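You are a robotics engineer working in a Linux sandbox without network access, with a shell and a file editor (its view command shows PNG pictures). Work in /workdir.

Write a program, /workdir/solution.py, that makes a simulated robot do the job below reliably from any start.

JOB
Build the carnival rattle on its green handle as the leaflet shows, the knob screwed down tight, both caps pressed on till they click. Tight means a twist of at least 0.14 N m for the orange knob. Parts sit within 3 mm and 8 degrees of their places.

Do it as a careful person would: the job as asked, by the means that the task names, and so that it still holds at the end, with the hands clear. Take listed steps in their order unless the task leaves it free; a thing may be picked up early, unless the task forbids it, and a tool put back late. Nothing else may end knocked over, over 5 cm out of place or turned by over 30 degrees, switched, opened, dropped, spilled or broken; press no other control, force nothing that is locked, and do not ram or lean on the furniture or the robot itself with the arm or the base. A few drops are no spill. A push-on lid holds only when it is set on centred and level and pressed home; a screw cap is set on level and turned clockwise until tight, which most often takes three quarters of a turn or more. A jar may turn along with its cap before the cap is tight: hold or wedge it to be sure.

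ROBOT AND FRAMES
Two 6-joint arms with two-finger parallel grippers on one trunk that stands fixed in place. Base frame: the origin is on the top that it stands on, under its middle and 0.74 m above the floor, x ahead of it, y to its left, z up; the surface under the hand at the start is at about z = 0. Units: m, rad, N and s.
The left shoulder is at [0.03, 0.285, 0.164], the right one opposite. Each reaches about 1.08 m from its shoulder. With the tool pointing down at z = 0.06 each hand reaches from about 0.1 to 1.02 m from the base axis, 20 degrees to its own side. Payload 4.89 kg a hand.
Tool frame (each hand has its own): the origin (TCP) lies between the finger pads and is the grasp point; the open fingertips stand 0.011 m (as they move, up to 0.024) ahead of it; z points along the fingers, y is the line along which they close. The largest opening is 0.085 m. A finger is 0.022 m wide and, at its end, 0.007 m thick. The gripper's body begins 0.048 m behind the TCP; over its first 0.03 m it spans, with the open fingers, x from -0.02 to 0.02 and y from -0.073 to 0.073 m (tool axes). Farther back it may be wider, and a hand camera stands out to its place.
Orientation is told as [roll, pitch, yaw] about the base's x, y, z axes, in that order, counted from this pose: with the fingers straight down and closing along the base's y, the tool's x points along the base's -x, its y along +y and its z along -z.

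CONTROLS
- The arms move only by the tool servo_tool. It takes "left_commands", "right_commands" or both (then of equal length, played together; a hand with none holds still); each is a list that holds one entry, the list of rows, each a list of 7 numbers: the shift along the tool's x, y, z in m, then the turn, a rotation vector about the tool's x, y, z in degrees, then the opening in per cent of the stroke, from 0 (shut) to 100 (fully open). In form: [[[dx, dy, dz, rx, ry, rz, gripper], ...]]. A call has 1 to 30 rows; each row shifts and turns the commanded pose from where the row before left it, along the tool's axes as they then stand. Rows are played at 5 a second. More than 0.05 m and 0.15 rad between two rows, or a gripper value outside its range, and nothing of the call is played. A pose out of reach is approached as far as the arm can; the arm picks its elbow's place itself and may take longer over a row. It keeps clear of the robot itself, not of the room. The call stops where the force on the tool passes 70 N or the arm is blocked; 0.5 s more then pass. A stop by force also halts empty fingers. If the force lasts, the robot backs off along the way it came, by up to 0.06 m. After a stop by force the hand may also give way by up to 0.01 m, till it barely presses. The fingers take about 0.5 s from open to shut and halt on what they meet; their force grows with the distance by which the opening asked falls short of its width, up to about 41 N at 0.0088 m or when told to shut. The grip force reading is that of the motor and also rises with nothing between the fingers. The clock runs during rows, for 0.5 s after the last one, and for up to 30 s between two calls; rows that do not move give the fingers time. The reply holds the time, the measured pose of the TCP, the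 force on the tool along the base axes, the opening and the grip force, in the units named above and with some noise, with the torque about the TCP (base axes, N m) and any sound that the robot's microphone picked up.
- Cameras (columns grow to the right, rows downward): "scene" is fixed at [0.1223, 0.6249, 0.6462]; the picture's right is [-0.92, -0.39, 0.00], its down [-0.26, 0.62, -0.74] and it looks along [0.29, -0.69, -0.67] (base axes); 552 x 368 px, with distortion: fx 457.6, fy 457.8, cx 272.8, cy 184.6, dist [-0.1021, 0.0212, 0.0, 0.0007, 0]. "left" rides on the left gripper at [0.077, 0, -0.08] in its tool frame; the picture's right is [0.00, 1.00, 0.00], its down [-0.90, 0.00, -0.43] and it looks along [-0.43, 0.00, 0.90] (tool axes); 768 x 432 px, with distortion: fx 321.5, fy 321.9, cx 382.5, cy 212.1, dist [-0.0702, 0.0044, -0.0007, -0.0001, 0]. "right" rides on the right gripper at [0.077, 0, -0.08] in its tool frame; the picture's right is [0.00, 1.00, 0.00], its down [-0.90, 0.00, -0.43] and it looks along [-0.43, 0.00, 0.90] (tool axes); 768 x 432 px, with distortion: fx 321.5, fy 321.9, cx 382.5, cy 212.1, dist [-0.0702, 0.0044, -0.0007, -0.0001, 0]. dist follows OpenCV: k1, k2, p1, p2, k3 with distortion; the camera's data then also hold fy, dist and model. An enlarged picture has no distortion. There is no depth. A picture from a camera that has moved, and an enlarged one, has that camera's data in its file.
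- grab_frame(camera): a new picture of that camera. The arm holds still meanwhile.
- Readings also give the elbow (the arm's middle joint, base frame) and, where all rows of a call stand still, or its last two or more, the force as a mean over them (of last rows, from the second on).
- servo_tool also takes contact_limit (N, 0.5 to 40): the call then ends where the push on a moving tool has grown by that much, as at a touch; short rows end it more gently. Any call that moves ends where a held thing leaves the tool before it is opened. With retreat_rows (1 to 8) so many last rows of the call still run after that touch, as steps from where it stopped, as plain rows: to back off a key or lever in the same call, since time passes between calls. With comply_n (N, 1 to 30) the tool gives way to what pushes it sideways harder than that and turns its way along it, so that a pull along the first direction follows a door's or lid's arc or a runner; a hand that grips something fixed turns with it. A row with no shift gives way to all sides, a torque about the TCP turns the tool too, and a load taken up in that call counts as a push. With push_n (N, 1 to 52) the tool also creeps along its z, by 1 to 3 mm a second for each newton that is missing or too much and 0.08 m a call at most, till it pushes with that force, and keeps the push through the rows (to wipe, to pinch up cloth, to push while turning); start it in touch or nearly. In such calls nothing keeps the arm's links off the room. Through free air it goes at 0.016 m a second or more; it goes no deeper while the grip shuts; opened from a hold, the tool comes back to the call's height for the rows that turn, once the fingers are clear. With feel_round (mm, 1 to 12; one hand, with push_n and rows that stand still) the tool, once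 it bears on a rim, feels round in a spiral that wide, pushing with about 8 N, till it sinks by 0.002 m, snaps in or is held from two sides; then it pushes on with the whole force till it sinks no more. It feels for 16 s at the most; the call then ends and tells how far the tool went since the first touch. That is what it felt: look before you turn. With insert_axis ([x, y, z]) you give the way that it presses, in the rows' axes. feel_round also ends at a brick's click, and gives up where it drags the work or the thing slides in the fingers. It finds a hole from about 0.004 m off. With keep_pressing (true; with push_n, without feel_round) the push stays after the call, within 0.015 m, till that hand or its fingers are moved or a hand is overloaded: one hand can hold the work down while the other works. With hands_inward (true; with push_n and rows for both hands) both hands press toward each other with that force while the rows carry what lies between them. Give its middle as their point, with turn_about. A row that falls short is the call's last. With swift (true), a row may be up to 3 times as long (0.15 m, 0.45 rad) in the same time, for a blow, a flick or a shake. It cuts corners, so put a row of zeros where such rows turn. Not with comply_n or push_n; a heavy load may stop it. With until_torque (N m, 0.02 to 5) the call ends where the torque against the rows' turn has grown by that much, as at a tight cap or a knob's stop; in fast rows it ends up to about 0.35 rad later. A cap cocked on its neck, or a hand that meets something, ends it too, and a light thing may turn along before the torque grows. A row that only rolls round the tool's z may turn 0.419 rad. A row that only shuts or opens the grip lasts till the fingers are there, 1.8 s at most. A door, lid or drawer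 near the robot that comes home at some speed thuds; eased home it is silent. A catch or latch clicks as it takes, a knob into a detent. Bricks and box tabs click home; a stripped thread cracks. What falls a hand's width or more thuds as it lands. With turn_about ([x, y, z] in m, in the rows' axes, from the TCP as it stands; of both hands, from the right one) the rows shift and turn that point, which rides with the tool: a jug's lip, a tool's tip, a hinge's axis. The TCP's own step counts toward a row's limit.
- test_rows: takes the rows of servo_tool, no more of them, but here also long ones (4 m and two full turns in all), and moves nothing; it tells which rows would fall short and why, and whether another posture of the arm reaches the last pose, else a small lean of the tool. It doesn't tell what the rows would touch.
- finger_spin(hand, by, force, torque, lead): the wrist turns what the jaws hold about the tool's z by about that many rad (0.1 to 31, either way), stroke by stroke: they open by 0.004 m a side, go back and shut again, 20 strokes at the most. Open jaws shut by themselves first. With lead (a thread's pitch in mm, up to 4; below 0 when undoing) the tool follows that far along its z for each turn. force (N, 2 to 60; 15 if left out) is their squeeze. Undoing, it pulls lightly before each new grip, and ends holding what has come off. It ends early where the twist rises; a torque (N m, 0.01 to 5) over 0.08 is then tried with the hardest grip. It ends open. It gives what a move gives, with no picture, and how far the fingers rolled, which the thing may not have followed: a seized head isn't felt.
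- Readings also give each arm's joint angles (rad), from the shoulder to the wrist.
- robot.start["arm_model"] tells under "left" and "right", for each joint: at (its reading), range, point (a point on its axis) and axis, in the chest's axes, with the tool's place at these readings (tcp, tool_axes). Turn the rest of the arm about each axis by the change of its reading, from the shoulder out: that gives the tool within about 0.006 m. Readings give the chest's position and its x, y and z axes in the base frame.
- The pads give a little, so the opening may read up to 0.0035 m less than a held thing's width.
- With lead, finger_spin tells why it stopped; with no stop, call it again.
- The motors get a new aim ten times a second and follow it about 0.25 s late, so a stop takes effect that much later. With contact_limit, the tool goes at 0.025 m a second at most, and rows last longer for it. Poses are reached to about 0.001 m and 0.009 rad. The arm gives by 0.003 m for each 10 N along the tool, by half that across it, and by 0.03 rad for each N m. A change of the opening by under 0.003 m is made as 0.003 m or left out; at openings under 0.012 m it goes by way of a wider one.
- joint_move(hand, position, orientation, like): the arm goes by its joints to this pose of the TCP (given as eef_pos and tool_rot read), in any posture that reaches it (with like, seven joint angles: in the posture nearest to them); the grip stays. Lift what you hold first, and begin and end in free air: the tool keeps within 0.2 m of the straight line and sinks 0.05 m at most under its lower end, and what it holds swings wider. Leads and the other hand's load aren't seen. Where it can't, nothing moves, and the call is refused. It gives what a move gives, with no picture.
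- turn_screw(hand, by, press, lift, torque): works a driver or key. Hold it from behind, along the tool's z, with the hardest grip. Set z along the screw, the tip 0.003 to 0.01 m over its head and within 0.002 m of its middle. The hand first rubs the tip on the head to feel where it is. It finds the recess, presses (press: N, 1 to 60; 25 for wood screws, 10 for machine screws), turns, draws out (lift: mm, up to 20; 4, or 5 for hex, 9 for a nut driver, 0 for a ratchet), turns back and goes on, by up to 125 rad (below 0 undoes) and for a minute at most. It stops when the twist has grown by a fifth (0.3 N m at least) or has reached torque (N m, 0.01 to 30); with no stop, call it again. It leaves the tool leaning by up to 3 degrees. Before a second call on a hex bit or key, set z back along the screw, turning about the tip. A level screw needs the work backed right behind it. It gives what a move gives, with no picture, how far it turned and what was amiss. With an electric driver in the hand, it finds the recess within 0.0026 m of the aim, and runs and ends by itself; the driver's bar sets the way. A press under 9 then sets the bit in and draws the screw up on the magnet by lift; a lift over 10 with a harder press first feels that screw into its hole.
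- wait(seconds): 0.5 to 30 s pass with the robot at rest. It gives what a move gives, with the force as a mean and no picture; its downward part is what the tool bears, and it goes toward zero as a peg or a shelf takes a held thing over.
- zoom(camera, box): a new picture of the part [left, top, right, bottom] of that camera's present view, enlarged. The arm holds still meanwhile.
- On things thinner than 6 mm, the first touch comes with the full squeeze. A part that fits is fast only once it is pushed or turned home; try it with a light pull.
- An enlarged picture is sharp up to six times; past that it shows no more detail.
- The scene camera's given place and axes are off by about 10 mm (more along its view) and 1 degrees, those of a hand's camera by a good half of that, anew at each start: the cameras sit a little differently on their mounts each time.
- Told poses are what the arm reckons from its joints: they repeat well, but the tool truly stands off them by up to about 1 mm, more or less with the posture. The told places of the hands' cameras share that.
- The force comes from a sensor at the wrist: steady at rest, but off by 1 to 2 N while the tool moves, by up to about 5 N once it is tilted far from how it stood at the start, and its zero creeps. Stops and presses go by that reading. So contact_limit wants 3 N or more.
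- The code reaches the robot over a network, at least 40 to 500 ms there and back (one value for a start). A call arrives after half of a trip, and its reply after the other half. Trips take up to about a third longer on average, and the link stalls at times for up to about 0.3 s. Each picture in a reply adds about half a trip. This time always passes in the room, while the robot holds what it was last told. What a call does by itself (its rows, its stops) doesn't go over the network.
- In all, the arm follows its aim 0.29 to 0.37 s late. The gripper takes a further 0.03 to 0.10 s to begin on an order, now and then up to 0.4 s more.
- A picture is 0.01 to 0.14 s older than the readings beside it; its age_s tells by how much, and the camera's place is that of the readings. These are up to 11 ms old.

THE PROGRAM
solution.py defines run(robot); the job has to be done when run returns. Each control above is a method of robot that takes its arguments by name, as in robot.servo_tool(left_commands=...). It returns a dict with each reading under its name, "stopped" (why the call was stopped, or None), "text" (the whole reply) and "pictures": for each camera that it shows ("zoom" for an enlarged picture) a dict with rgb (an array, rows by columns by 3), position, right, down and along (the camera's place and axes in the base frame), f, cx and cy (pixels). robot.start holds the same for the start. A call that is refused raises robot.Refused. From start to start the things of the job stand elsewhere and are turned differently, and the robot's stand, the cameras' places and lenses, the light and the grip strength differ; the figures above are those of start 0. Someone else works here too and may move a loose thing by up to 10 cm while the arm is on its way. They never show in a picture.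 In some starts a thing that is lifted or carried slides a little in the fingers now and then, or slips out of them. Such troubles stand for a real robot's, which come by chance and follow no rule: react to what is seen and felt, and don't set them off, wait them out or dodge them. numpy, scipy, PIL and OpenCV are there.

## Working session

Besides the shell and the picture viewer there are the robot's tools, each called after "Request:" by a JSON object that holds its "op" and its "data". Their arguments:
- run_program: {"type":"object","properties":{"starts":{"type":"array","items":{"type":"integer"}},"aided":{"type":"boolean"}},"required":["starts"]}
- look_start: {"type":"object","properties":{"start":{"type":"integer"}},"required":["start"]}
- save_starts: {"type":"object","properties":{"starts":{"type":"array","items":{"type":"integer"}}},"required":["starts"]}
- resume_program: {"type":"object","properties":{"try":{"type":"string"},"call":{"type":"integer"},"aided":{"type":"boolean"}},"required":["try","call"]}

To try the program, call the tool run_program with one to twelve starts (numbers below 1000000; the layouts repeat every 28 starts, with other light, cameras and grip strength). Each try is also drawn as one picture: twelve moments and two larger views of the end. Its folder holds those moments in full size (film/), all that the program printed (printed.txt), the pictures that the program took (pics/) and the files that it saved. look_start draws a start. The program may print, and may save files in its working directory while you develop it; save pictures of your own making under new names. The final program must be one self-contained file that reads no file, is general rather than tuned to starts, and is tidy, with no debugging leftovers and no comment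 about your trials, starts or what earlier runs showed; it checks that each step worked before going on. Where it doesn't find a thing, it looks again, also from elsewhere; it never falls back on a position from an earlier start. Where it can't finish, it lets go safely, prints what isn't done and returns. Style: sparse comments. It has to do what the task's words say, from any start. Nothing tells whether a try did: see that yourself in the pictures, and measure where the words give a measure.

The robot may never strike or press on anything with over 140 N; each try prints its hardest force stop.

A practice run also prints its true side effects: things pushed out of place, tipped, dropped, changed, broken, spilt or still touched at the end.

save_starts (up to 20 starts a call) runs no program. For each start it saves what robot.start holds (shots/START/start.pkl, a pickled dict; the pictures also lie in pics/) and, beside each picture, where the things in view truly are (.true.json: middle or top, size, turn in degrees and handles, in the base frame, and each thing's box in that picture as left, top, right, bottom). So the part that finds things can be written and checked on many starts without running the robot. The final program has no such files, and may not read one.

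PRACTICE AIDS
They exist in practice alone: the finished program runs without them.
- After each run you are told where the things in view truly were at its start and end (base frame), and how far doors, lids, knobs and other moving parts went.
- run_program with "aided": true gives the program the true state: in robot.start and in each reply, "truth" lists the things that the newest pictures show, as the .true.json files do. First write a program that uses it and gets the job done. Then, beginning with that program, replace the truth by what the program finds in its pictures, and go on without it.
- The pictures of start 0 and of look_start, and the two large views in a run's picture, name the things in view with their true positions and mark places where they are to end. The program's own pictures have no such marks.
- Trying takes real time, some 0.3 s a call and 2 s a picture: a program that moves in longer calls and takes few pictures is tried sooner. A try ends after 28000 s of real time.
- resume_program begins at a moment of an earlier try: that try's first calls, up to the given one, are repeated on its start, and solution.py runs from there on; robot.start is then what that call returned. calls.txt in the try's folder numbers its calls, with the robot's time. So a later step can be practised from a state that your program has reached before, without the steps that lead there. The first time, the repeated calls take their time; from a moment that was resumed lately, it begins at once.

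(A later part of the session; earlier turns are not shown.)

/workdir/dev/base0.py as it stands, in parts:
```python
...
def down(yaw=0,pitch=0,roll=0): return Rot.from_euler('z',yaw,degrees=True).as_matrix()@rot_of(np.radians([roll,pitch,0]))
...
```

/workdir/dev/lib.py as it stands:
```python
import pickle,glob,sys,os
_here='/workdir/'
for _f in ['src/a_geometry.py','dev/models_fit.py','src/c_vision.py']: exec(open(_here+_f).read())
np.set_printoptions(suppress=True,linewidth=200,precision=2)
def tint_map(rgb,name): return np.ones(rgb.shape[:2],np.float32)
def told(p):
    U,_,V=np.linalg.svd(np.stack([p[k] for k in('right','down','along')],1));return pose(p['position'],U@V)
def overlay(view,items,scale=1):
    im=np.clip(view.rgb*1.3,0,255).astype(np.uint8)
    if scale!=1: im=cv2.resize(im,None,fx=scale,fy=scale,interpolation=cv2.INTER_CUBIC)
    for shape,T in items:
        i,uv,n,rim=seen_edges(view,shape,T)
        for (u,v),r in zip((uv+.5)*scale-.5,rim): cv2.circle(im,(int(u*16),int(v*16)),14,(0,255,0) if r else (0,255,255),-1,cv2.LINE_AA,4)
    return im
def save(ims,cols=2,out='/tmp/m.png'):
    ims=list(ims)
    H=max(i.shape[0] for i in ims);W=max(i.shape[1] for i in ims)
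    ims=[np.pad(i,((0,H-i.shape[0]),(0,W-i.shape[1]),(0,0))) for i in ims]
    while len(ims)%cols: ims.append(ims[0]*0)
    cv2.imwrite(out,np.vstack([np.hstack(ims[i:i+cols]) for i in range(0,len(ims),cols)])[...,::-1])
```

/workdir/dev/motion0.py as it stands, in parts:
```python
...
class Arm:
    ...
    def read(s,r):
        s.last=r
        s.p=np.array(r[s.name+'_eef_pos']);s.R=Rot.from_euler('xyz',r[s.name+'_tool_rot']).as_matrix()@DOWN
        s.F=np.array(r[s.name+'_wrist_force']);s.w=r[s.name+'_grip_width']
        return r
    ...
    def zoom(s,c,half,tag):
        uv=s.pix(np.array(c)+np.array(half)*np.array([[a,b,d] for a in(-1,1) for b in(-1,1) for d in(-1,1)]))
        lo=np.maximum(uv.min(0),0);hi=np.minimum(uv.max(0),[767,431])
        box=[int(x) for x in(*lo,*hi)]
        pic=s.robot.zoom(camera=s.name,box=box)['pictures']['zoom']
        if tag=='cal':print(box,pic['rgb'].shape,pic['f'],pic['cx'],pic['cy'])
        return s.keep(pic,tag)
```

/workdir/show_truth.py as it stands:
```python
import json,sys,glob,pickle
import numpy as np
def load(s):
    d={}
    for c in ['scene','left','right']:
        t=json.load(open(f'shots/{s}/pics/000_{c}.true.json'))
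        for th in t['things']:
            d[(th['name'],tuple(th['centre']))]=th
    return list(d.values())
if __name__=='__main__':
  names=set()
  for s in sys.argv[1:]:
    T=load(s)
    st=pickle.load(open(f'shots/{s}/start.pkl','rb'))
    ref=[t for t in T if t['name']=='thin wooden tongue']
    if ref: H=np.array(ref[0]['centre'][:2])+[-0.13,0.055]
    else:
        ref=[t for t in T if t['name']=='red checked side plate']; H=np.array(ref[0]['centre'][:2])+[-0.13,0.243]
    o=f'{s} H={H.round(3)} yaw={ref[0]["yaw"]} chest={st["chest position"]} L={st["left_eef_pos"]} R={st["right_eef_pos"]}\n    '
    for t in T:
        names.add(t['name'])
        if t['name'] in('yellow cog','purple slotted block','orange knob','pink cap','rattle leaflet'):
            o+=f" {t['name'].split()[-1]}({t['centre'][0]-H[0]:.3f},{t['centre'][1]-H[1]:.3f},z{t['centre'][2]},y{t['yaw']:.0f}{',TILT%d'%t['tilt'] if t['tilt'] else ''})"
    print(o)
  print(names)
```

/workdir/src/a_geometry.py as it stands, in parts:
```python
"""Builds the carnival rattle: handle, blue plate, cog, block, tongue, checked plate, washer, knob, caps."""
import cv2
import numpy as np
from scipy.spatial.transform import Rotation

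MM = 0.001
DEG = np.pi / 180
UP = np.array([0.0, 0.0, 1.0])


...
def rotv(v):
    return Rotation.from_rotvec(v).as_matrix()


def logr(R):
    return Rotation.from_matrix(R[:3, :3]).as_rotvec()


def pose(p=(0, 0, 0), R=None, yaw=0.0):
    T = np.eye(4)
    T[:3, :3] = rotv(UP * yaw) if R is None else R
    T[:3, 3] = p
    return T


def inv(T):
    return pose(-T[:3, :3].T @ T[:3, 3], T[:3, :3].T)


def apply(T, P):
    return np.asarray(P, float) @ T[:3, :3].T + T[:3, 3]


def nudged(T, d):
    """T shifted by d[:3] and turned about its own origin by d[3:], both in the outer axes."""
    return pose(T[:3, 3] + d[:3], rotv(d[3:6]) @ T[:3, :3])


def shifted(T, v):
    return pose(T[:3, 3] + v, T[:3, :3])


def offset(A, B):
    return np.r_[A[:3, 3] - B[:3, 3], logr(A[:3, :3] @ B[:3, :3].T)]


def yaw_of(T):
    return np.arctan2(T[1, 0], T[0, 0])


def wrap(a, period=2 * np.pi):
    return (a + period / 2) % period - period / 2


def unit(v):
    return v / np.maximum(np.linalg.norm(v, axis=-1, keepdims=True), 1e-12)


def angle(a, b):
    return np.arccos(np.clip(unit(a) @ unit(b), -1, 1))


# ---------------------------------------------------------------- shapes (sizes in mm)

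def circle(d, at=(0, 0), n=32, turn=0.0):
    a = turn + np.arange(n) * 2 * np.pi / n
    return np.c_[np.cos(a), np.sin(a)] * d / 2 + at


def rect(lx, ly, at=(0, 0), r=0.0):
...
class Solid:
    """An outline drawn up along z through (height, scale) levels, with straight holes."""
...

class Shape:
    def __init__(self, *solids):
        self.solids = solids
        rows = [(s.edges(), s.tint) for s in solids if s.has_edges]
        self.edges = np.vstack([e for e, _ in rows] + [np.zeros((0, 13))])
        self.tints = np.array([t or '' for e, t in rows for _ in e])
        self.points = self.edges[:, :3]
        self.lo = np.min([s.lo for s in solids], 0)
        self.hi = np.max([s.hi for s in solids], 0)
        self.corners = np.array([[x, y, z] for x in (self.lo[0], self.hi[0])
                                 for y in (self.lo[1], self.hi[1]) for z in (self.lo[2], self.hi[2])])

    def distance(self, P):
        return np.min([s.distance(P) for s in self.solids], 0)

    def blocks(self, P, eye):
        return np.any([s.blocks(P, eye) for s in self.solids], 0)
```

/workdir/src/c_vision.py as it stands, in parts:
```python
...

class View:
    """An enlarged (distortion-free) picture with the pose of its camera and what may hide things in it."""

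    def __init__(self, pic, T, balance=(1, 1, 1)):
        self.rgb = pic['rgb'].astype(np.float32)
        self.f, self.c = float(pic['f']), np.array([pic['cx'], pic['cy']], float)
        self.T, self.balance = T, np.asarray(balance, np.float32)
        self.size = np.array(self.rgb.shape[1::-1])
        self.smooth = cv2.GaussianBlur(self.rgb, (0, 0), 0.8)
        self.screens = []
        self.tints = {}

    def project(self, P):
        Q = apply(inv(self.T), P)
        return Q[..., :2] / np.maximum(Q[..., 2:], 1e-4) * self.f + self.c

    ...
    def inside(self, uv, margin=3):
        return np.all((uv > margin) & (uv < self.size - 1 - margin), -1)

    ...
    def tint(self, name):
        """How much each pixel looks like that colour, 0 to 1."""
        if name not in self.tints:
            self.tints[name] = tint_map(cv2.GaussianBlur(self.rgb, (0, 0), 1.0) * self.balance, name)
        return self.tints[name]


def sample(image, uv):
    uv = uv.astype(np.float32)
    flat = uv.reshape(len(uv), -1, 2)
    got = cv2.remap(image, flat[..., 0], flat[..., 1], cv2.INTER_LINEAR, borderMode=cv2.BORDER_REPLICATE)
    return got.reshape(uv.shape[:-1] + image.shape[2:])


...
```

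View /tmp/m.png

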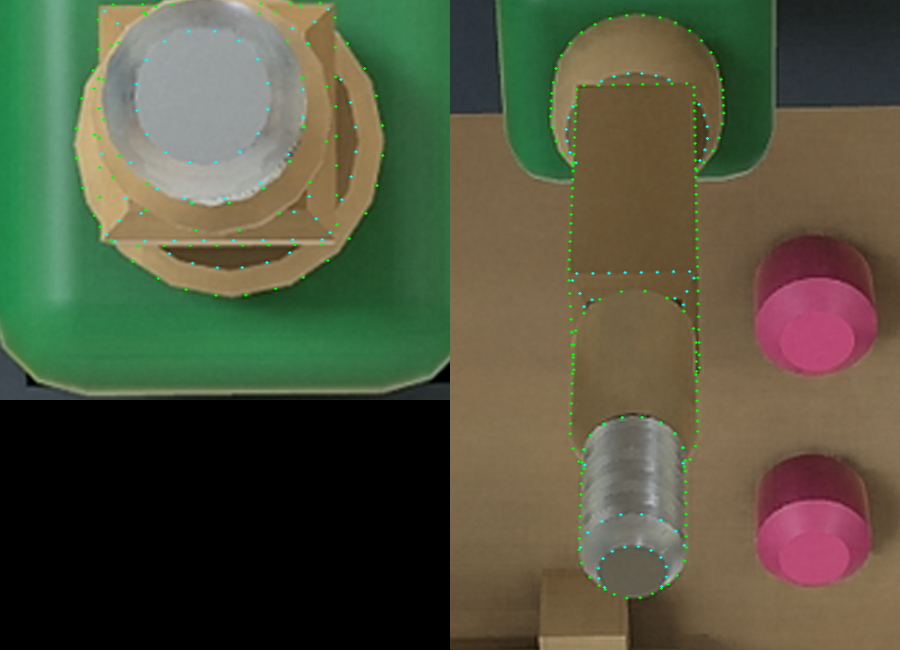

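```bash
cd /workdir; cat > dev/col1.py <<'E'
exec(open('/workdir/dev/lib.py').read())
MOUNT,RIG=pickle.load(open('dev/mounts.pkl','rb'))
Ds={st:pickle.load(open(f'runs/008_start{st}/log.pkl','rb')) for st in(0,1,2,5,6,9,24,25)}
print({k:v for k,v in Ds[0]['log'][0]['pic'].items() if k!='rgb'})
def undist(p):
    K=np.array([[p['f'],0,p['cx']],[0,p['fy'],p['cy']],[0,0,1]]);K2=K.copy();K2[1,1]=p['f']
    return dict(p,rgb=cv2.undistort(p['rgb'],K,np.array(p['dist']),None,K2))
S={};ims=[]
for (st,arm),M in MOUNT.items():
    D=Ds[st];l=[l for l in D['log'] if l['tag']=='survey' and l['arm']==arm][0]
    v=View(undist(l['pic']),pose(l['p'],l['R'])@M);T=RIG[st,arm]
    if len(ims)<12 and (st+(arm=='left'))%2: ims.append(v.rgb.astype(np.uint8))
    def col(P):
        uv=v.project(np.atleast_2d(P));uv=uv[v.inside(uv)]
        return np.median(sample(v.rgb,uv[:,None])[:,0],0) if len(uv) else np.full(3,np.nan)
    g=np.array([[x,y,.011] for x in np.linspace(-.23,.34,30) for y in np.linspace(-.06,.17,12)])
    b=col(apply(T,g));row={'board':b}
    for n,dz in(('blue side plate',-.015),('yellow cog',.012),('purple slotted block',.012),('orange knob',.009),('pink cap',.006),('thin wooden tongue',.011),('white washer',.002)):
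        t=D['T'][n][0];c=np.array(t['centre'])+[0,0,dz];r={'yellow cog':.009,'white washer':.0075,'purple slotted block':.008}.get(n,.0005)
        row[n]=col(c+np.c_[circle(2*r,n=12),np.zeros(12)])
    row['stand']=col(apply(T,np.c_[circle(.04,n=12),np.full(12,.061)]));row['green']=col(apply(T,np.c_[circle(.016,n=12),np.full(12,.096)]))
    row['table']=col(apply(T,[[x,-.09,0] for x in np.linspace(-.2,.3,20)]))
    for n,c in row.items():
        q=np.log(c+4)-(np.log(b+4) if n!='board' else 0);S.setdefault(n,[]).append([q[0]-q[1],q[2]-q[1],q.mean()])
for n,a in S.items():
    a=np.array(a);print(f'{n:22s}',np.nanmedian(a,0),'min',np.nanmin(a,0),'max',np.nanmax(a,0))
save(ims[:6])
E
python3 dev/col1.py
```

```text
{'position': array([0.31, 0.12, 0.42]), 'right': array([-0.,  1., -0.]), 'down': array([1.  , 0.  , 0.09]), 'along': array([ 0.09, -0.  , -1.  ]), 'f': 321.5, 'cx': 382.5, 'cy': 212.1, 'fy': 321.9, 'dist': array([-0.07,  0.  , -0.  , -0.  ,  0.  ]), 'model': 'radial', 'age_s': 0.088}Traceback (most recent call last):
  File "/workdir/dev/col1.py", line 19, in <module>
    t=D['T'][n][0];c=np.array(t['centre'])+[0,0,dz];r={'yellow cog':.009,'white washer':.0075,'purple slotted block':.008}.get(n,.0005)
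      ~~~~~~^^^
KeyError: 'purple slotted block'
```

View /tmp/m.png

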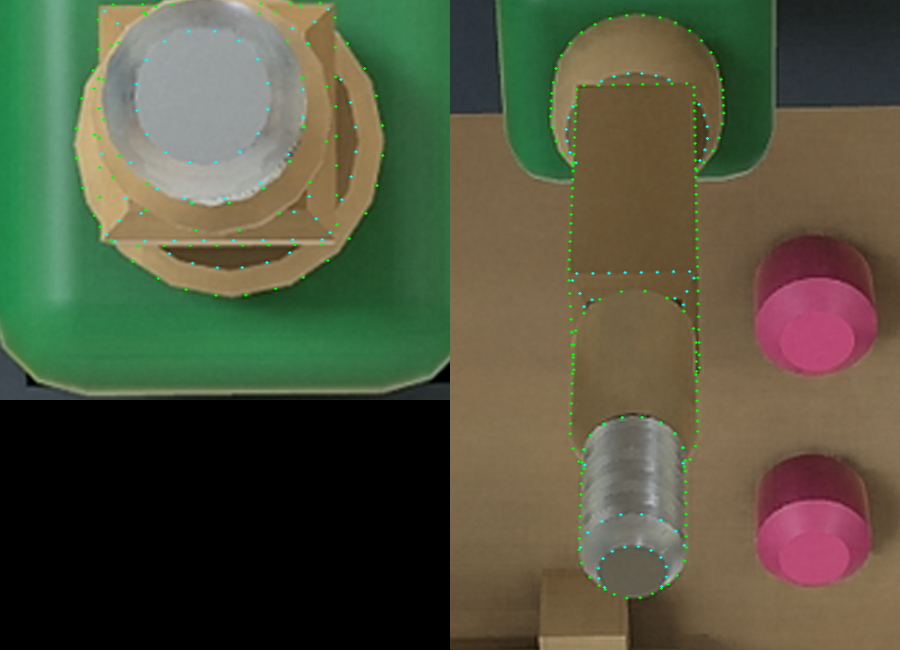

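```bash
cd /workdir; sed -i "s/        t=D\['T'\]\[n\]\[0\];c=/        if n not in D['T']: continue\n        t=D['T'][n][0];c=/; /^print({k/d" dev/col1.py; python3 dev/col1.py && python3 show_truth.py $(seq 0 27) | cut -c1-250
```

```text
board                  [ 0.2  -0.25  4.44] min [ 0.13 -0.27  4.16] max [ 0.24 -0.21  4.67]
blue side plate        [-0.62  0.84 -0.1 ] min [-0.71  0.78 -0.34] max [-0.59  0.89  0.01]
yellow cog             [-0.01 -0.98  0.  ] min [-0.02 -1.48 -0.12] max [ 0.02 -0.44  0.36]
purple slotted block   [ 0.18  0.98 -0.16] min [-0.19  0.26 -0.74] max [0.32 1.14 0.05]
orange knob            [ 0.37 -0.54 -0.13] min [ 0.24 -0.9  -0.24] max [ 0.42 -0.02  0.29]
pink cap               [0.61 0.58 0.08] min [-0.47  0.14 -0.7 ] max [0.7  0.7  0.29]
thin wooden tongue     [-0.09  0.05  0.38] min [-0.1   0.01  0.14] max [-0.07  0.08  0.51]
white washer           [-0.19  0.23  0.55] min [-0.19  0.21  0.31] max [-0.17  0.26  0.69]
stand                  [-0.31  0.29 -0.58] min [-0.41  0.16 -0.78] max [-0.27  0.36 -0.39]
green                  [-0.64 -0.13 -0.41] min [-0.75 -0.2  -0.61] max [-0.34 -0.09 -0.14]
table                  [-0.22  0.25  0.37] min [-0.23  0.22  0.15] max [-0.21  0.3   0.56]
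0 H=[ 0.238 -0.015] yaw=-90.0 chest=[-0.0, -0.0001, 0.1641] L=[0.5311, 0.1782, 0.3277] R=[0.5129, -0.2274, 0.3698]
     cog(0.050,-0.076,z0.023,y-177) block(0.031,0.243,z0.023,y-84) knob(0.081,-0.233,z0.02,y16) cap(0.109,0.017,z0.017,y171) cap(0.078,0.017,z0.017,y161) leaflet(0.311,0.024,z0.133,y-92)
1 H=[0.288 0.135] yaw=-90.0 chest=[-0.0, -0.0001, 0.1642] L=[0.4693, 0.4452, 0.3604] R=[0.4717, -0.0539, 0.3893]
     cog(0.064,0.042,z0.023,y-134) block(0.018,0.177,z0.023,y103) knob(0.062,-0.038,z0.02,y-142) cap(0.024,-0.149,z0.017,y174) cap(0.056,-0.152,z0.017,y-61) leaflet(0.316,-0.014,z0.133,y-93)
2 H=[0.288 0.035] yaw=-90.0 chest=[0.0002, 0.0, 0.164] L=[0.4614, 0.1126, 0.3706] R=[0.5025, -0.2491, 0.3702]
     cog(0.000,0.139,z0.023,y-131) block(0.191,-0.075,z0.019,y-90,TILT26) knob(0.051,-0.118,z0.02,y52) cap(0.062,0.021,z0.017,y154) cap(-0.005,-0.245,z0.017,y-90) leaflet(0.329,0.035,z0.133,y-93)
3 H=[ 0.288 -0.015] yaw=-90.0 chest=[0.0001, 0.0, 0.164] L=[0.534, 0.1736, 0.3768] R=[0.6516, -0.3874, 0.3138]
     cog(0.002,0.109,z0.023,y-89) block(0.060,0.198,z0.023,y108) knob(-0.009,-0.089,z0.02,y-10) cap(-0.029,0.060,z0.017,y-109) cap(0.091,-0.012,z0.017,y-173) leaflet(0.315,-0.041,z0.133,y-86)
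4 H=[0.288 0.035] yaw=-90.0 chest=[0.0002, -0.0001, 0.164] L=[0.4952, 0.2639, 0.2923] R=[0.5467, -0.1265, 0.3417]
     cog(-0.032,0.129,z0.023,y-95) block(-0.015,0.207,z0.023,y-140) knob(0.076,-0.026,z0.02,y80) cap(0.065,-0.089,z0.017,y-14) cap(-0.004,-0.080,z0.017,y54) leaflet(0.312,0.020,z0.133,y-92)
5 H=[ 0.238 -0.015] yaw=-90.0 chest=[-0.0, 0.0, 0.1641] L=[0.5529, 0.2238, 0.3868] R=[0.51, -0.2341, 0.3925]
     cog(0.061,0.010,z0.023,y30) block(0.091,0.259,z0.019,y49,TILT17) knob(0.079,-0.048,z0.02,y-154) cap(-0.026,-0.179,z0.017,y-179) leaflet(0.328,0.027,z0.133,y-85)
6 H=[ 0.188 -0.015] yaw=-90.0 chest=[0.0, 0.0001, 0.164] L=[0.5463, 0.1287, 0.3532] R=[0.5894, -0.3391, 0.3057]
     cog(0.011,0.096,z0.023,y-122) knob(-0.034,-0.257,z0.02,y106) cap(0.061,0.102,z0.017,y155) cap(0.098,-0.085,z0.017,y-166) leaflet(0.321,-0.144,z0.133,y-83)
7 H=[0.288 0.035] yaw=-90.0 chest=[0.0002, -0.0001, 0.1638] L=[0.5515, 0.102, 0.3037] R=[0.4744, -0.2996, 0.3738]
     cog(-0.013,0.140,z0.023,y123) block(0.172,-0.049,z0.023,y11) knob(-0.017,-0.152,z0.02,y168) cap(0.025,-0.243,z0.017,y-56) cap(0.007,-0.211,z0.017,y-14) leaflet(0.323,-0.150,z0.133,y-87)
8 H=[0.238 0.035] yaw=-90.0 chest=[0.0, 0.0001, 0.164] L=[0.5032, 0.248, 0.3792] R=[0.5734, -0.2684, 0.3302]
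     block(-0.006,0.166,z0.023,y69) knob(0.002,-0.184,z0.02,y-124) cap(0.066,-0.009,z0.017,y-122) cap(0.079,-0.071,z0.017,y10) leaflet(0.347,-0.080,z0.133,y-90)
9 H=[0.288 0.035] yaw=-90.0 chest=[0.0001, 0.0, 0.164] L=[0.5903, 0.288, 0.3384] R=[0.538, -0.1591, 0.3275]
     cog(-0.020,-0.057,z0.023,y-46) block(0.043,0.208,z0.023,y159) knob(0.051,-0.050,z0.02,y139) cap(0.077,-0.159,z0.017,y166) cap(0.105,-0.070,z0.017,y-147) leaflet(0.328,-0.128,z0.133,y-90)
10 H=[0.288 0.035] yaw=-90.0 chest=[0.0002, -0.0001, 0.164] L=[0.5403, 0.1529, 0.3261] R=[0.5154, -0.2226, 0.3147]
     cog(-0.034,0.105,z0.023,y23) block(-0.045,0.190,z0.023,y35) knob(0.014,-0.173,z0.02,y174) cap(-0.034,-0.154,z0.017,y-54) cap(-0.030,-0.191,z0.017,y35) leaflet(0.340,-0.111,z0.133,y-89)
11 H=[0.288 0.035] yaw=-90.0 chest=[0.0, -0.0, 0.164] L=[0.5318, 0.1786, 0.3691] R=[0.5676, -0.1747, 0.3374]
     cog(-0.026,0.086,z0.023,y108) block(0.027,0.185,z0.023,y37) knob(0.088,-0.082,z0.02,y-104) cap(-0.013,-0.144,z0.017,y-119) cap(0.013,-0.194,z0.017,y-177) leaflet(0.316,0.040,z0.133,y-95)
12 H=[0.288 0.135] yaw=-90.0 chest=[-0.0, 0.0001, 0.1642] L=[0.4482, 0.4335, 0.3467] R=[0.3851, 0.0472, 0.3433]
     cog(0.077,-0.017,z0.023,y-2) block(-0.003,0.219,z0.023,y-107) knob(0.044,-0.089,z0.02,y-103) cap(0.013,0.089,z0.017,y94) cap(-0.035,0.080,z0.017,y35) leaflet(0.311,0.024,z0.133,y-91)
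13 H=[0.288 0.085] yaw=-90.0 chest=[-0.0, 0.0, 0.1639] L=[0.5399, 0.3946, 0.3901] R=[0.5551, -0.0804, 0.3663]
     cog(0.007,0.083,z0.023,y-132) block(0.025,0.209,z0.023,y109) knob(-0.015,-0.068,z0.02,y-106) leaflet(0.328,-0.019,z0.133,y-89)
14 H=[0.288 0.035] yaw=-90.0 chest=[-0.0, 0.0002, 0.1638] L=[0.552, 0.2513, 0.298] R=[0.5862, -0.2913, 0.3114]
     cog(-0.030,0.052,z0.023,y-117) block(-0.052,0.158,z0.023,y58) knob(0.090,-0.089,z0.02,y4) cap(0.045,0.008,z0.017,y-89) cap(-0.024,-0.167,z0.017,y-74) leaflet(0.322,-0.044,z0.133,y-83)
15 H=[ 0.238 -0.015] yaw=-90.0 chest=[-0.0001, 0.0001, 0.1641] L=[0.4614, 0.1118, 0.3804] R=[0.5208, -0.2084, 0.332]
     cog(-0.003,0.144,z0.023,y-118) block(0.064,0.238,z0.023,y-132) knob(0.055,-0.055,z0.02,y-20) cap(-0.021,-0.239,z0.017,y-123) cap(0.096,-0.113,z0.017,y88) leaflet(0.322,-0.010,z0.133,y-85)
16 H=[0.288 0.035] yaw=-90.0 chest=[-0.0001, 0.0001, 0.164] L=[0.5073, 0.2413, 0.3276] R=[0.5388, -0.157, 0.3793]
     cog(0.007,0.073,z0.023,y-170) block(0.061,0.192,z0.023,y34) knob(0.039,-0.063,z0.02,y-71) cap(0.047,-0.008,z0.017,y-144) cap(0.035,-0.158,z0.017,y96) leaflet(0.336,-0.024,z0.133,y-93)
17 H=[0.288 0.035] yaw=-90.0 chest=[-0.0001, 0.0, 0.1639] L=[0.5779, 0.1779, 0.3306] R=[0.5307, -0.183, 0.3952]
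     cog(0.000,-0.186,z0.023,y-138) block(0.053,0.235,z0.023,y26) knob(-0.020,-0.264,z0.02,y-79) cap(0.081,-0.090,z0.017,y61) leaflet(0.328,-0.120,z0.133,y-88)
18 H=[ 0.238 -0.015] yaw=-90.0 chest=[0.0002, 0.0001, 0.1641] L=[0.4568, 0.1299, 0.3876] R=[0.4679, -0.31, 0.3912]
     cog(-0.015,0.079,z0.023,y-62) block(0.072,0.238,z0.023,y-157) knob(-0.003,-0.200,z0.02,y135) cap(0.070,0.063,z0.017,y-90) cap(0.001,-0.076,z0.017,y94) leaflet(0.340,-0.069,z0.133,y-89)
19 H=[ 0.238 -0.015] yaw=-90.0 chest=[0.0, -0.0001, 0.164] L=[0.5321, 0.1783, 0.2964] R=[0.4855, -0.2814, 0.3703]
     cog(0.079,0.002,z0.023,y-28) block(0.015,0.162,z0.023,y27) knob(0.082,-0.085,z0.02,y168) cap(-0.020,0.101,z0.017,y-130) leaflet(0.332,0.035,z0.133,y-89)
20 H=[ 0.188 -0.015] yaw=-90.0 chest=[-0.0001, 0.0001, 0.1641] L=[0.4573, 0.1283, 0.3925] R=[0.5334, -0.3276, 0.3646]
     cog(0.063,0.028,z0.023,y26) block(-0.010,0.200,z0.023,y-157) knob(0.073,-0.066,z0.02,y-137) leaflet(0.326,0.014,z0.133,y-87)
21 H=[0.288 0.035] yaw=-90.0 chest=[-0.0001, -0.0001, 0.164] L=[0.5563, 0.2941, 0.3307] R=[0.5185, -0.2142, 0.2991]
     cog(0.069,-0.029,z0.023,y-115) block(0.065,0.192,z0.023,y-104) knob(0.062,-0.126,z0.02,y96) cap(0.053,-0.084,z0.017,y-48) cap(-0.022,-0.058,z0.017,y162) leaflet(0.339,-0.106,z0.133,y-89)
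22 H=[ 0.238 -0.015] yaw=-90.0 chest=[0.0002, -0.0001, 0.164] L=[0.5413, 0.1472, 0.301] R=[0.5113, -0.2306, 0.2982]
     cog(0.038,-0.243,z0.023,y124) block(-0.005,0.245,z0.023,y-64) knob(0.061,-0.130,z0.02,y-40) cap(0.100,-0.086,z0.017,y-19) leaflet(0.313,-0.065,z0.133,y-94)
23 H=[0.288 0.135] yaw=-90.0 chest=[-0.0003, 0.0001, 0.1639] L=[0.4935, 0.4253, 0.3975] R=[0.5564, -0.0723, 0.3668]
     cog(-0.027,-0.178,z0.023,y-53) block(-0.022,0.172,z0.023,y-11) knob(0.048,-0.083,z0.02,y125) cap(-0.032,-0.091,z0.017,y-91) cap(0.060,-0.254,z0.017,y-52) leaflet(0.338,0.026,z0.133,y-92)
24 H=[ 0.238 -0.065] yaw=-90.0 chest=[-0.0, 0.0001, 0.1641] L=[0.5604, 0.0185, 0.3238] R=[0.577, -0.5543, 0.3294]
     cog(0.073,0.009,z0.023,y4) block(-0.021,0.188,z0.023,y-154) knob(0.096,-0.099,z0.02,y-155) leaflet(0.321,0.029,z0.133,y-84)
25 H=[ 0.238 -0.065] yaw=-90.0 chest=[0.0, 0.0001, 0.1641] L=[0.5542, 0.0867, 0.3405] R=[0.4563, -0.3978, 0.3306]
     cog(0.020,0.082,z0.023,y-113) block(0.043,0.262,z0.019,y-126,TILT16) knob(0.087,-0.069,z0.02,y-170) cap(-0.029,-0.032,z0.017,y-162) cap(-0.034,-0.207,z0.017,y14) leaflet(0.316,-0.051,z0.133,y-87)
26 H=[ 0.238 -0.015] yaw=-90.0 chest=[0.0, 0.0001, 0.164] L=[0.5258, 0.1957, 0.3737] R=[0.4928, -0.2685, 0.2955]
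     cog(0.086,0.025,z0.023,y179) block(0.041,0.213,z0.023,y-25) knob(0.096,-0.124,z0.02,y-173) cap(0.057,-0.118,z0.017,y-4) cap(0.107,-0.066,z0.017,y48) leaflet(0.336,-0.051,z0.133,y-89)
27 H=[0.288 0.035] yaw=-90.0 chest=[0.0002, 0.0001, 0.164] L=[0.5192, 0.2123, 0.3388] R=[0.6079, -0.3517, 0.3655]
     cog(-0.020,-0.164,z0.023,y-132) block(-0.036,0.102,z0.023,y15) knob(0.047,-0.097,z0.02,y151) cap(-0.019,-0.062,z0.017,y-35) cap(-0.023,-0.231,z0.017,y2) leaflet(0.325,-0.047,z0.133,y-84)
{'purple slotted block', 'thin wooden tongue', 'yellow cog', 'red checked side plate', 'rattle work board', 'orange knob', 'white washer', 'rattle leaflet', 'shirt basket', 'teal painting t-shirt', 'folded teal t-shirt', 'pink cap', 'rattle handle', 
```

View /tmp/m.png

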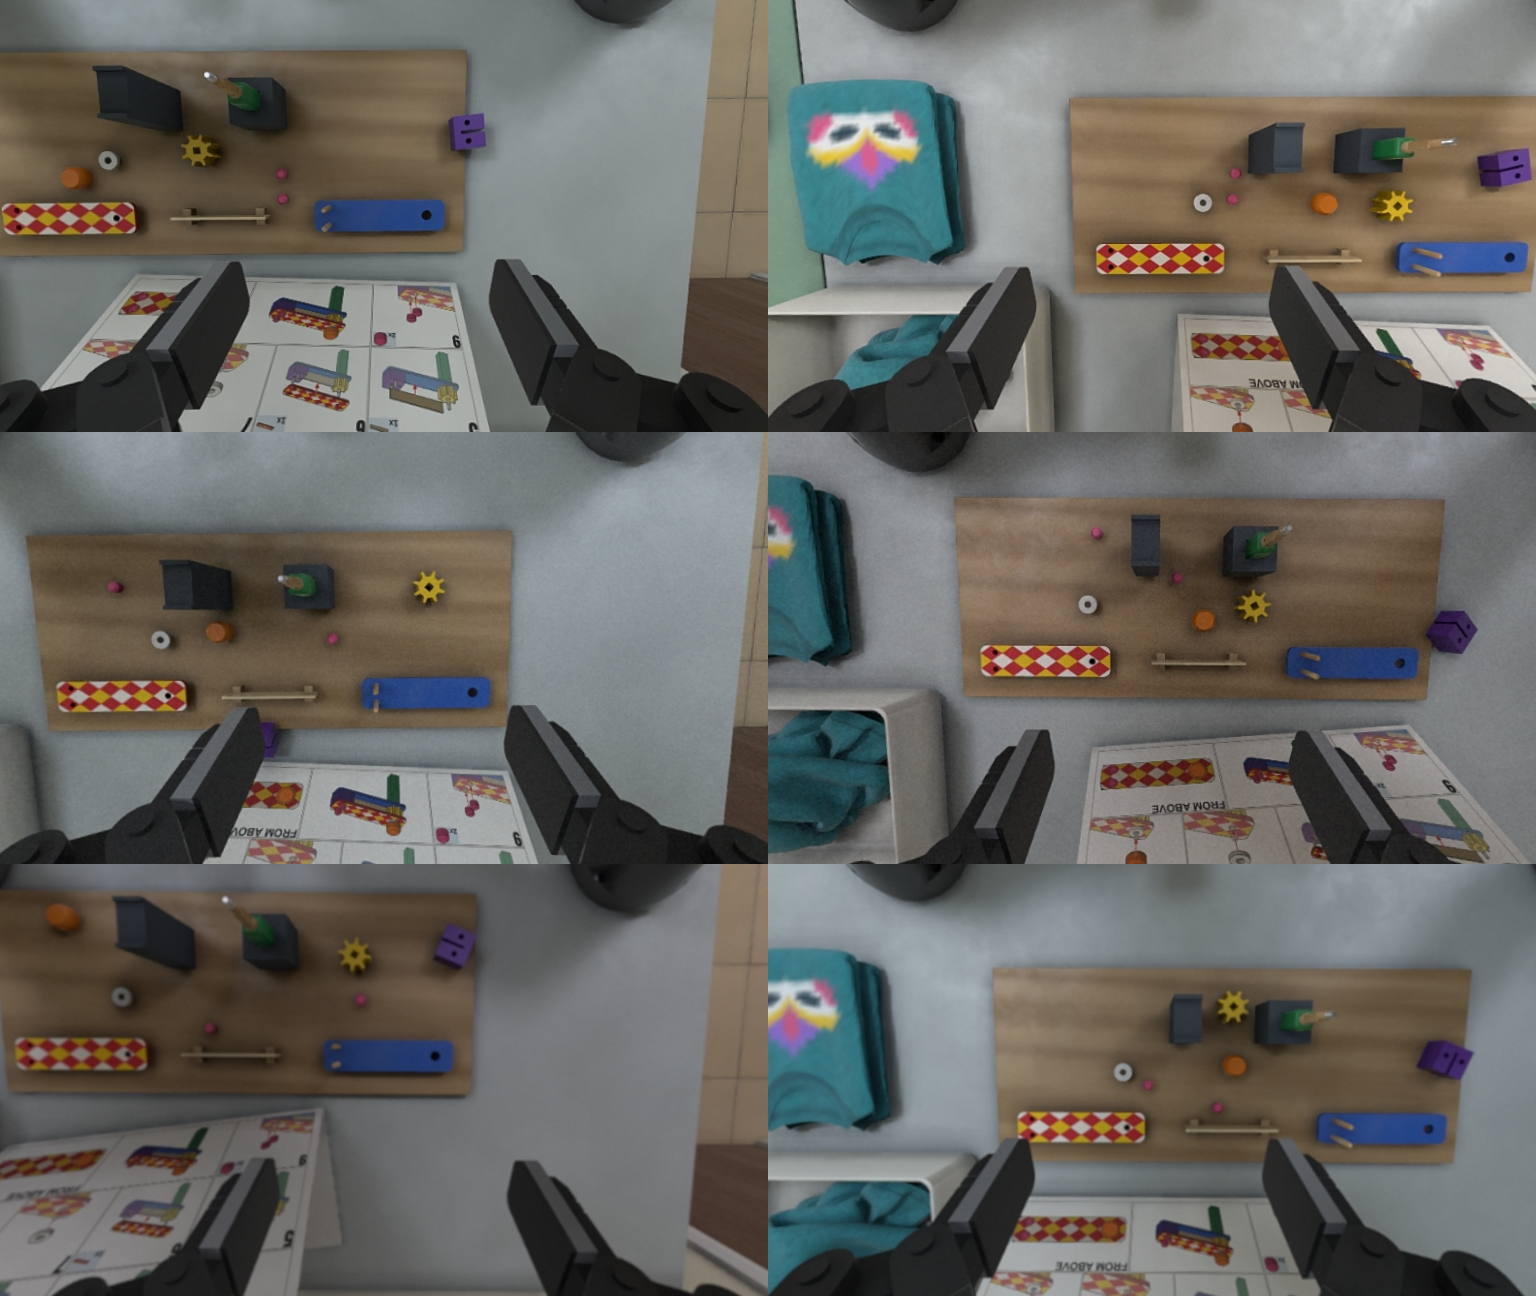

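```bash
cd /workdir; python3 - <<'E'
s=open('src/a_geometry.py').read()
s=s.replace('''import cv2
import numpy as np
from scipy.spatial.transform import Rotation
''','''from functools import lru_cache

import cv2
import numpy as np
from scipy.optimize import least_squares
from scipy.spatial.transform import Rotation
''').replace('''UP = np.array([0.0, 0.0, 1.0])
''','''X, Y, UP = np.eye(3)
DOWN = np.diag([-1.0, 1.0, -1.0])


class Trouble(Exception):
    """A step did not go as planned."""
''').replace('''def offset(A, B):''','''def backed(T, d):
    return shifted(T, -d * T[:3, 2])


def offset(A, B):''').replace('''# ---------------------------------------------------------------- shapes''','''def swing(a, b):
    """The shortest turn that takes the direction a to b."""
    return unit(np.cross(a, b)) * angle(a, b)


def tool_rotation(heading, lean=(0, 0, 0)):
    return rotv(lean) @ rotv(UP * heading) @ DOWN


# ---------------------------------------------------------------- shapes''').replace("\n\n\ndef swing","\n\n\ndef swing")
s=s.replace('''class Shape:''','''def box(lx, ly, at, z0, z1, **more):
    return Solid(rect(lx, ly, at), [z0, z1], **more)


class Shape:''')
open('src/a_geometry.py','w').write(s)
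s=open('src/c_vision.py').read()
s=s.replace("def __init__(self, pic, T, balance=(1, 1, 1)):","def __init__(self, pic, T):").replace("self.T, self.balance = T, np.asarray(balance, np.float32)","self.T = T")
s=s.replace('''"""An enlarged (distortion-free) picture''','''"""A distortion-free picture''')
s=s.replace('''            self.tints[name] = tint_map(cv2.GaussianBlur(self.rgb, (0, 0), 1.0) * self.balance, name)
''','''            hue, strength, _ = cv2.split(cv2.cvtColor(self.smooth + 2, cv2.COLOR_RGB2HSV))
            if name == 'grey':
                like = (0.27 - strength) / 0.1 + 3 * (np.abs(hue - 215) < 45) * (strength < 0.45)
            else:
                mid, spread, least = HUES[name]
                like = np.minimum((spread - np.abs(wrap(hue - mid, 360))) / 6, (strength - least) / 0.12) + 0.5
            self.tints[name] = np.clip(like, 0, 1).astype(np.float32)
''')
s=s.replace('''class View:''','''# Hue, its spread and the least saturation.
HUES = {'blue': (221, 20, 0.38), 'purple': (270, 24, 0.33), 'pink': (333, 17, 0.36), 'red': (358, 11, 0.5),
        'orange': (23, 12, 0.58), 'yellow': (50, 12, 0.56), 'green': (135, 30, 0.33)}


class View:''')
open('src/c_vision.py','w').write(s)
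E
cat > src/b_models.py <<'E'


# ---------------------------------------------------------------- the kit
# Rig frame: the origin lies on the table under the handle, x runs to the post, y to the leaflet.

BOARD_TOP = 11 * MM
BOARD = Shape(box(600, 250, (55, 55), -20, 11, edges=False))
HOLDERS = Shape(*[box(10, 20, (55 + x, 130), 11, 23, edges=False) for x in (-42, 42)],
                *[box(10, 30, (mid + x, 130), 11, 19, edges=False) for mid in (-137, 243) for x in (-60, 60)],
                box(14, 14, (190, 60), 11, 19, edges=False))
RIG = Shape(box(48, 48, (0, 0), 11, 61, tint='grey', step=2), box(28, 48, (118, 0), 11, 96, tint='grey', step=2),
            *[box(28, 4.3, (118, y), 96, 100, tint='grey', step=2) for y in (-21.85, 21.85)])
HANDLE = Shape(Solid(rect(20, 20, r=4.5), [16, 96], edges=False),
               Solid(circle(12.1, n=16), [96, 100, (102, 0.83)]),
               Solid(rect(8, 8), [102, 124.5, (126, 0.76)]),
               Solid(circle(7.7, n=16), [126, 136, (137.6, 0.79)], step=0.5),
               Solid(circle(6.1, n=16), [137.6, 146.5, (148, 0.66)], step=0.5))
RATTLE_ROOM = Shape(box(160, 38, (58, 0), 96, 146, edges=False), box(28, 28, (0, 0), 136, 156, edges=False))

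PLATE = rect(160, 38, r=8)
PINS = [(62, 10.5), (62, -10.5)]
DIAMONDS = [((80 / 3 * (i + a - 3), s * 9.5), (80 / 3 * (i - 2.5), s * 19 * b))
            for i in range(6) for s in (1, -1) for a in (0, 1) for b in (0, 1)]
TOOTH = np.array([(12.35, -2.1, 0), (18.95, -1.35, 0), (18.95, 1.35, 0), (12.35, 2.1, 0)])
TEETH = np.vstack([apply(pose(yaw=(k + 0.5) * np.pi / 4), TOOTH)[:, :2] for k in range(8)])
SLOTTED = [(18, 19), (-18, 19), (-18, 1.75), (10, 1.75), (10, -1.75), (-18, -1.75), (-18, -19), (18, -19)]
FLIP = pose(R=rotv(X * np.pi))


class Part:
    """A loose part. Grips: (heading of the closing line, width, point to hold, how far the tips reach past it)."""

    def __init__(self, name, colour, shape, grips, seat, entry, turns=1, flips=False, home=None):
        self.name, self.colour, self.shape = name, colour, shape
        self.grips = [(a * DEG, w * MM, np.multiply(at, MM), d * MM) for a, w, at, d in grips]
        self.seat, self.entry = pose(np.multiply(seat, MM)), entry * MM
        self.turns, self.flips = turns, flips
        self.alike = [pose(yaw=2 * np.pi * k / turns) @ F for k in range(turns) for F in [pose(), FLIP][:1 + flips]]
        self.home = home and pose(np.multiply(home, MM))
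        self.radius = np.linalg.norm(shape.points[:, :2], axis=1).max()
        self.T = None
        self.fitted = False


def kit():
    """The parts in the leaflet's order. Seats and homes are in the rig frame; entry is the height to be cleared."""
    def round_grips(step, start, *grip):
        return [(a, *grip) for a in range(start, 360, step)]

    plate_grips = [(a, 38, (x, 0, 0), 6.5) for a in (90, 270) for x in (0, -15, 15)]
    cap = Shape(Solid(circle(13.1, n=48), [-6, 3.4, (6, 0.61)], 'pink', step=0.6))
    return [
        Part('blue plate', 'blue',
             Shape(Solid(PLATE, [-3, 3], 'blue', [circle(12.5, (-58, 0))], step=2),
                   *[Solid(circle(6.05, at, n=24), [3, 37.2, (39.2, 0.73)]) for at in PINS]),
             plate_grips, (58, 0, 99), 148, home=(-137, 130, 22)),
        Part('cog', 'yellow', Shape(Solid(TEETH, [-12, 12], 'yellow', [rect(8.5, 8.5)])),
             round_grips(45, 0, 36, (0, 0, 0), 6), (0, 0, 114), 148, turns=4, flips=True),
        Part('block', 'purple',
             Shape(Solid(SLOTTED, [-12, 12], 'purple', [circle(6.6, (2, y)) for _, y in PINS])),
             round_grips(180, 90, 38, (0, 0, 0), 6) + round_grips(180, 0, 36, (0, 0, 0), 6),
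             (118, 0, 114), 138, flips=True),
        Part('tongue', None, Shape(box(113.2, 3, (0, 0), -11, 11)),
             [(a, 3, (x, 0, 0), 5) for a in (90, 270) for x in (13, -13)],
             (71.2, 0, 113), 126, turns=2, flips=True, home=(55, 130, 26)),
        Part('checked plate', 'red',
             Shape(Solid(PLATE, [-3, 3], None, [circle(8.3, (-58, 0))] + [circle(6.7, at) for at in PINS],
                         step=2, lines=DIAMONDS)),
             plate_grips, (58, 0, 129), 148, home=(243, 130, 22)),
        Part('washer', 'grey', Shape(Solid(circle(22, n=48), [-2, 2], 'grey', [circle(8.5)])),
             round_grips(15, 0, 22, (0, 0, 0), 2), (0, 0, 134), 148, turns=24, flips=True, home=(190, 60, 21)),
        Part('knob', 'orange', Shape(Solid(circle(28.1, n=12), [-9, 4, (9, 0.783)], 'orange')),
             round_grips(30, 15, 27, (0, 0, -2), 4), (0, 0, 145), 148, turns=12),
        *[Part(name, 'pink', cap, round_grips(15, 0, 13, (0, 0, -1), 2.5), (120, y, 138), 138, turns=24)
          for name, y in (('first cap', 10.5), ('second cap', -10.5))]]


# ---------------------------------------------------------------- the hand

STROKE = 0.0852


def tip(width):
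    """How far the fingertips stand ahead of the TCP at an opening."""
    return np.sqrt(0.0572 ** 2 - (width / 2 - 0.0055) ** 2) - 0.0329


@lru_cache(None)
def hand_boxes(opening_mm):
    w, t = opening_mm / 2, tip(opening_mm * MM) / MM
    fingers = [(22, thick, (0, s * (w + thick / 2)), t - top, t - end)
               for s in (1, -1) for thick, top, end in ((7.6, 7, 0), (15, 43, 7))]
    return fingers + [(41, 2 * w + 70, (0, 0), -48, t - 42), (42, 154, (0, 0), -80, -40),
                      (80, 120, (0, 0), -110, -78), (104, 104, (0, 0), -320, -110), (30, 44, (-45, 0), -125, -80),
                      (66, 58, (72, 0), -125, -76)]


@lru_cache(None)
def hand_shape(opening_mm):
    """The hand without its camera."""
    return Shape(*[box(*b, edges=False) for b in hand_boxes(opening_mm)[:-1]])


@lru_cache(None)
def hand_points(opening_mm):
    points = []
    for k, (lx, ly, at, z0, z1) in enumerate(hand_boxes(opening_mm)):
        step = 3 if k < 4 else 5 if k < 6 else 10
        axes = [np.linspace(a, b, 2 + int((b - a) / step)) for a, b in
                ((at[0] - lx / 2, at[0] + lx / 2), (at[1] - ly / 2, at[1] + ly / 2), (z0, z1))]
        grid = np.stack(np.meshgrid(*axes), -1).reshape(-1, 3)
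        points.append(grid[np.any((grid == grid.min(0)) | (grid == grid.max(0)), 1)])
    return np.vstack(points) * MM
E
cat > src/d_arm.py <<'E'


# ---------------------------------------------------------------- an arm

TRAVEL_HEIGHT = 0.215


class Arm:
    def __init__(self, robot, name):
        self.robot, self.name = robot, name
        self.side = 1 if name == 'left' else -1
        self.grip = 100.0
        self.read(robot.start)
        self.aim = self.T
        self.lens = robot.start['pictures'][name]
        u, _, v = np.linalg.svd(np.stack([self.lens[k] for k in ('right', 'down', 'along')], 1))
        self.mount = inv(self.T) @ pose(self.lens['position'], u @ v)
        self.calibrated = False
        self.rest = pose((0.42, 0.68 * self.side, 0.38), DOWN)
        self.part = self.held = None

    def read(self, reply):
        self.T = pose(reply[self.name + '_eef_pos'],
                      Rotation.from_euler('xyz', reply[self.name + '_tool_rot']).as_matrix() @ DOWN)
        self.width = reply[self.name + '_grip_width']
        self.force = np.array(reply[self.name + '_wrist_force'])
        self.torque = np.array(reply[self.name + '_wrist_torque'])
        self.reply = reply
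        return reply

    def rows(self, way, step, turn=0.14):
        rows, A = [], self.aim
        for B in way:
            shift, spin, R = B[:3, 3] - A[:3, 3], logr(inv(A) @ B), A[:3, :3]
            n = max(1, int(np.ceil(max(np.linalg.norm(shift) / step, np.linalg.norm(spin) / turn))))
            for _ in range(n):
                rows.append([float(v) for v in (*(shift @ R / n), *(spin / n / DEG), self.grip)])
                R = R @ rotv(spin / n)
            A = B
        return rows

    def still(self, n=1):
        return [[0, 0, 0, 0, 0, 0, self.grip]] * n

    def play(self, rows, **options):
        """Returns why the rows were stopped, or None."""
        for k in range(0, len(rows), 30):
            reply = self.read(self.robot.servo_tool(**{self.name + '_commands': [rows[k:k + 30]]}, **options))
            if reply['stopped']:
                self.aim = self.T
                return reply['stopped']
        return None

    def attempt(self, *way, step=0.04, **options):
        """Moves along the poses; tells whether the last one was reached."""
        if self.play(self.rows(way, step) + self.still(), **options):
            return False
        miss = offset(self.T, way[-1])
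        reached = np.linalg.norm(miss[:3]) < 4 * MM and np.linalg.norm(miss[3:]) < 2 * DEG
        self.aim = nudged(way[-1], miss / 2) if reached else self.T
        return reached

    def move(self, *way, **options):
        if not self.attempt(*way, **options):
            raise Trouble(f'the {self.name} arm did not arrive: {self.reply["stopped"]}')

    def heading(self, T):
        """The tool's turn about its own axis, within the range that the wrist can cover."""
        R = rotv(swing(T[:3, 2], -UP)) @ T[:3, :3] @ DOWN
        middle = -self.side * np.pi / 4
        return middle + wrap(yaw_of(R) - middle)

    def route(self, A, B):
        """Up, across and down."""
        z = max(A[2, 3], B[2, 3], TRAVEL_HEIGHT)
        a, b = (np.r_[T[:2, 3], z, swing(-UP, T[:3, 2]), self.heading(T)] for T in (A, B))
        across = np.linspace(a, b, 2 + int(abs(b[6] - a[6]) / (np.pi / 2)))
        way = [pose(q[:3], tool_rotation(q[6], q[3:6])) for q in across] + [B]
        return [T for T, before in zip(way, [A] + way) if T is B or np.abs(T - before).max() > 1e-4]

    def travel(self, goal):
        self.move(*self.route(self.aim, goal))

    def reaches(self, way):
        rows = self.rows(way, 4, np.pi)
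        try:
            return 'every row is in reach' in self.robot.test_rows(**{self.name + '_commands': [rows]})['text']
        except self.robot.Refused:
            return False

    def settle(self, goal, points, within):
        """Comes at the goal anew till the points (tool frame) stand that near to their places, sideways."""
        for k in range(12):
            if np.linalg.norm((apply(self.T, points) - apply(goal, points))[:, :2], axis=1).max() < within * (1 + k / 12):
                return
            away = nudged(goal, np.array([2 * MM, 2 * MM, 2 * MM, DEG, DEG, DEG]) * [(-1) ** k, (-1) ** k, 1, 0, 0, 1])
            self.move(away, away, goal)

    def open(self, width):
        self.grip = float(np.clip(100 * width / STROKE, 0, 100))
        self.play(self.still(2))

    def view(self, points=None):
        """A picture of the whole field, or an enlarged one round the points."""
        lens, camera = self.lens, self.T @ self.mount
        K = np.array([[lens['f'], 0, lens['cx']], [0, lens.get('fy', lens['f']), lens['cy']], [0, 0, 1]], float)
        dist = np.array(lens.get('dist', np.zeros(5)), float)
        size = np.array(lens['rgb'].shape[1::-1])
        if points is None:
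            rgb = self.robot.grab_frame(camera=self.name)['pictures'][self.name]['rgb']
            wide = np.round(size * 1.15).astype(int)
            flat = np.array([[lens['f'], 0, wide[0] / 2], [0, lens['f'], wide[1] / 2], [0, 0, 1]])
            maps = cv2.initUndistortRectifyMap(K, dist, None, flat, tuple(wide), cv2.CV_32FC1)
            return View({'rgb': cv2.remap(rgb, *maps, cv2.INTER_LINEAR), 'f': lens['f'],
                         'cx': wide[0] / 2, 'cy': wide[1] / 2}, camera)
        Q = apply(inv(camera), points)
        Q = np.c_[np.clip(Q[:, :2] / np.maximum(Q[:, 2:], 0.01), -1.5, 1.5), np.ones(len(Q))]
        uv = cv2.projectPoints(Q, np.zeros(3), np.zeros(3), K, dist)[0][:, 0]
        half = np.clip(np.ptp(uv, axis=0) / 2, size / 12, size / 2 - 1)
        mid = np.clip((uv.min(0) + uv.max(0)) / 2, half, size - 1 - half)
        window = [int(v) for v in (*(mid - half), *(mid + half))]
        return View(self.robot.zoom(camera=self.name, box=window)['pictures']['zoom'], camera)
E
```

```text
(no output)
```

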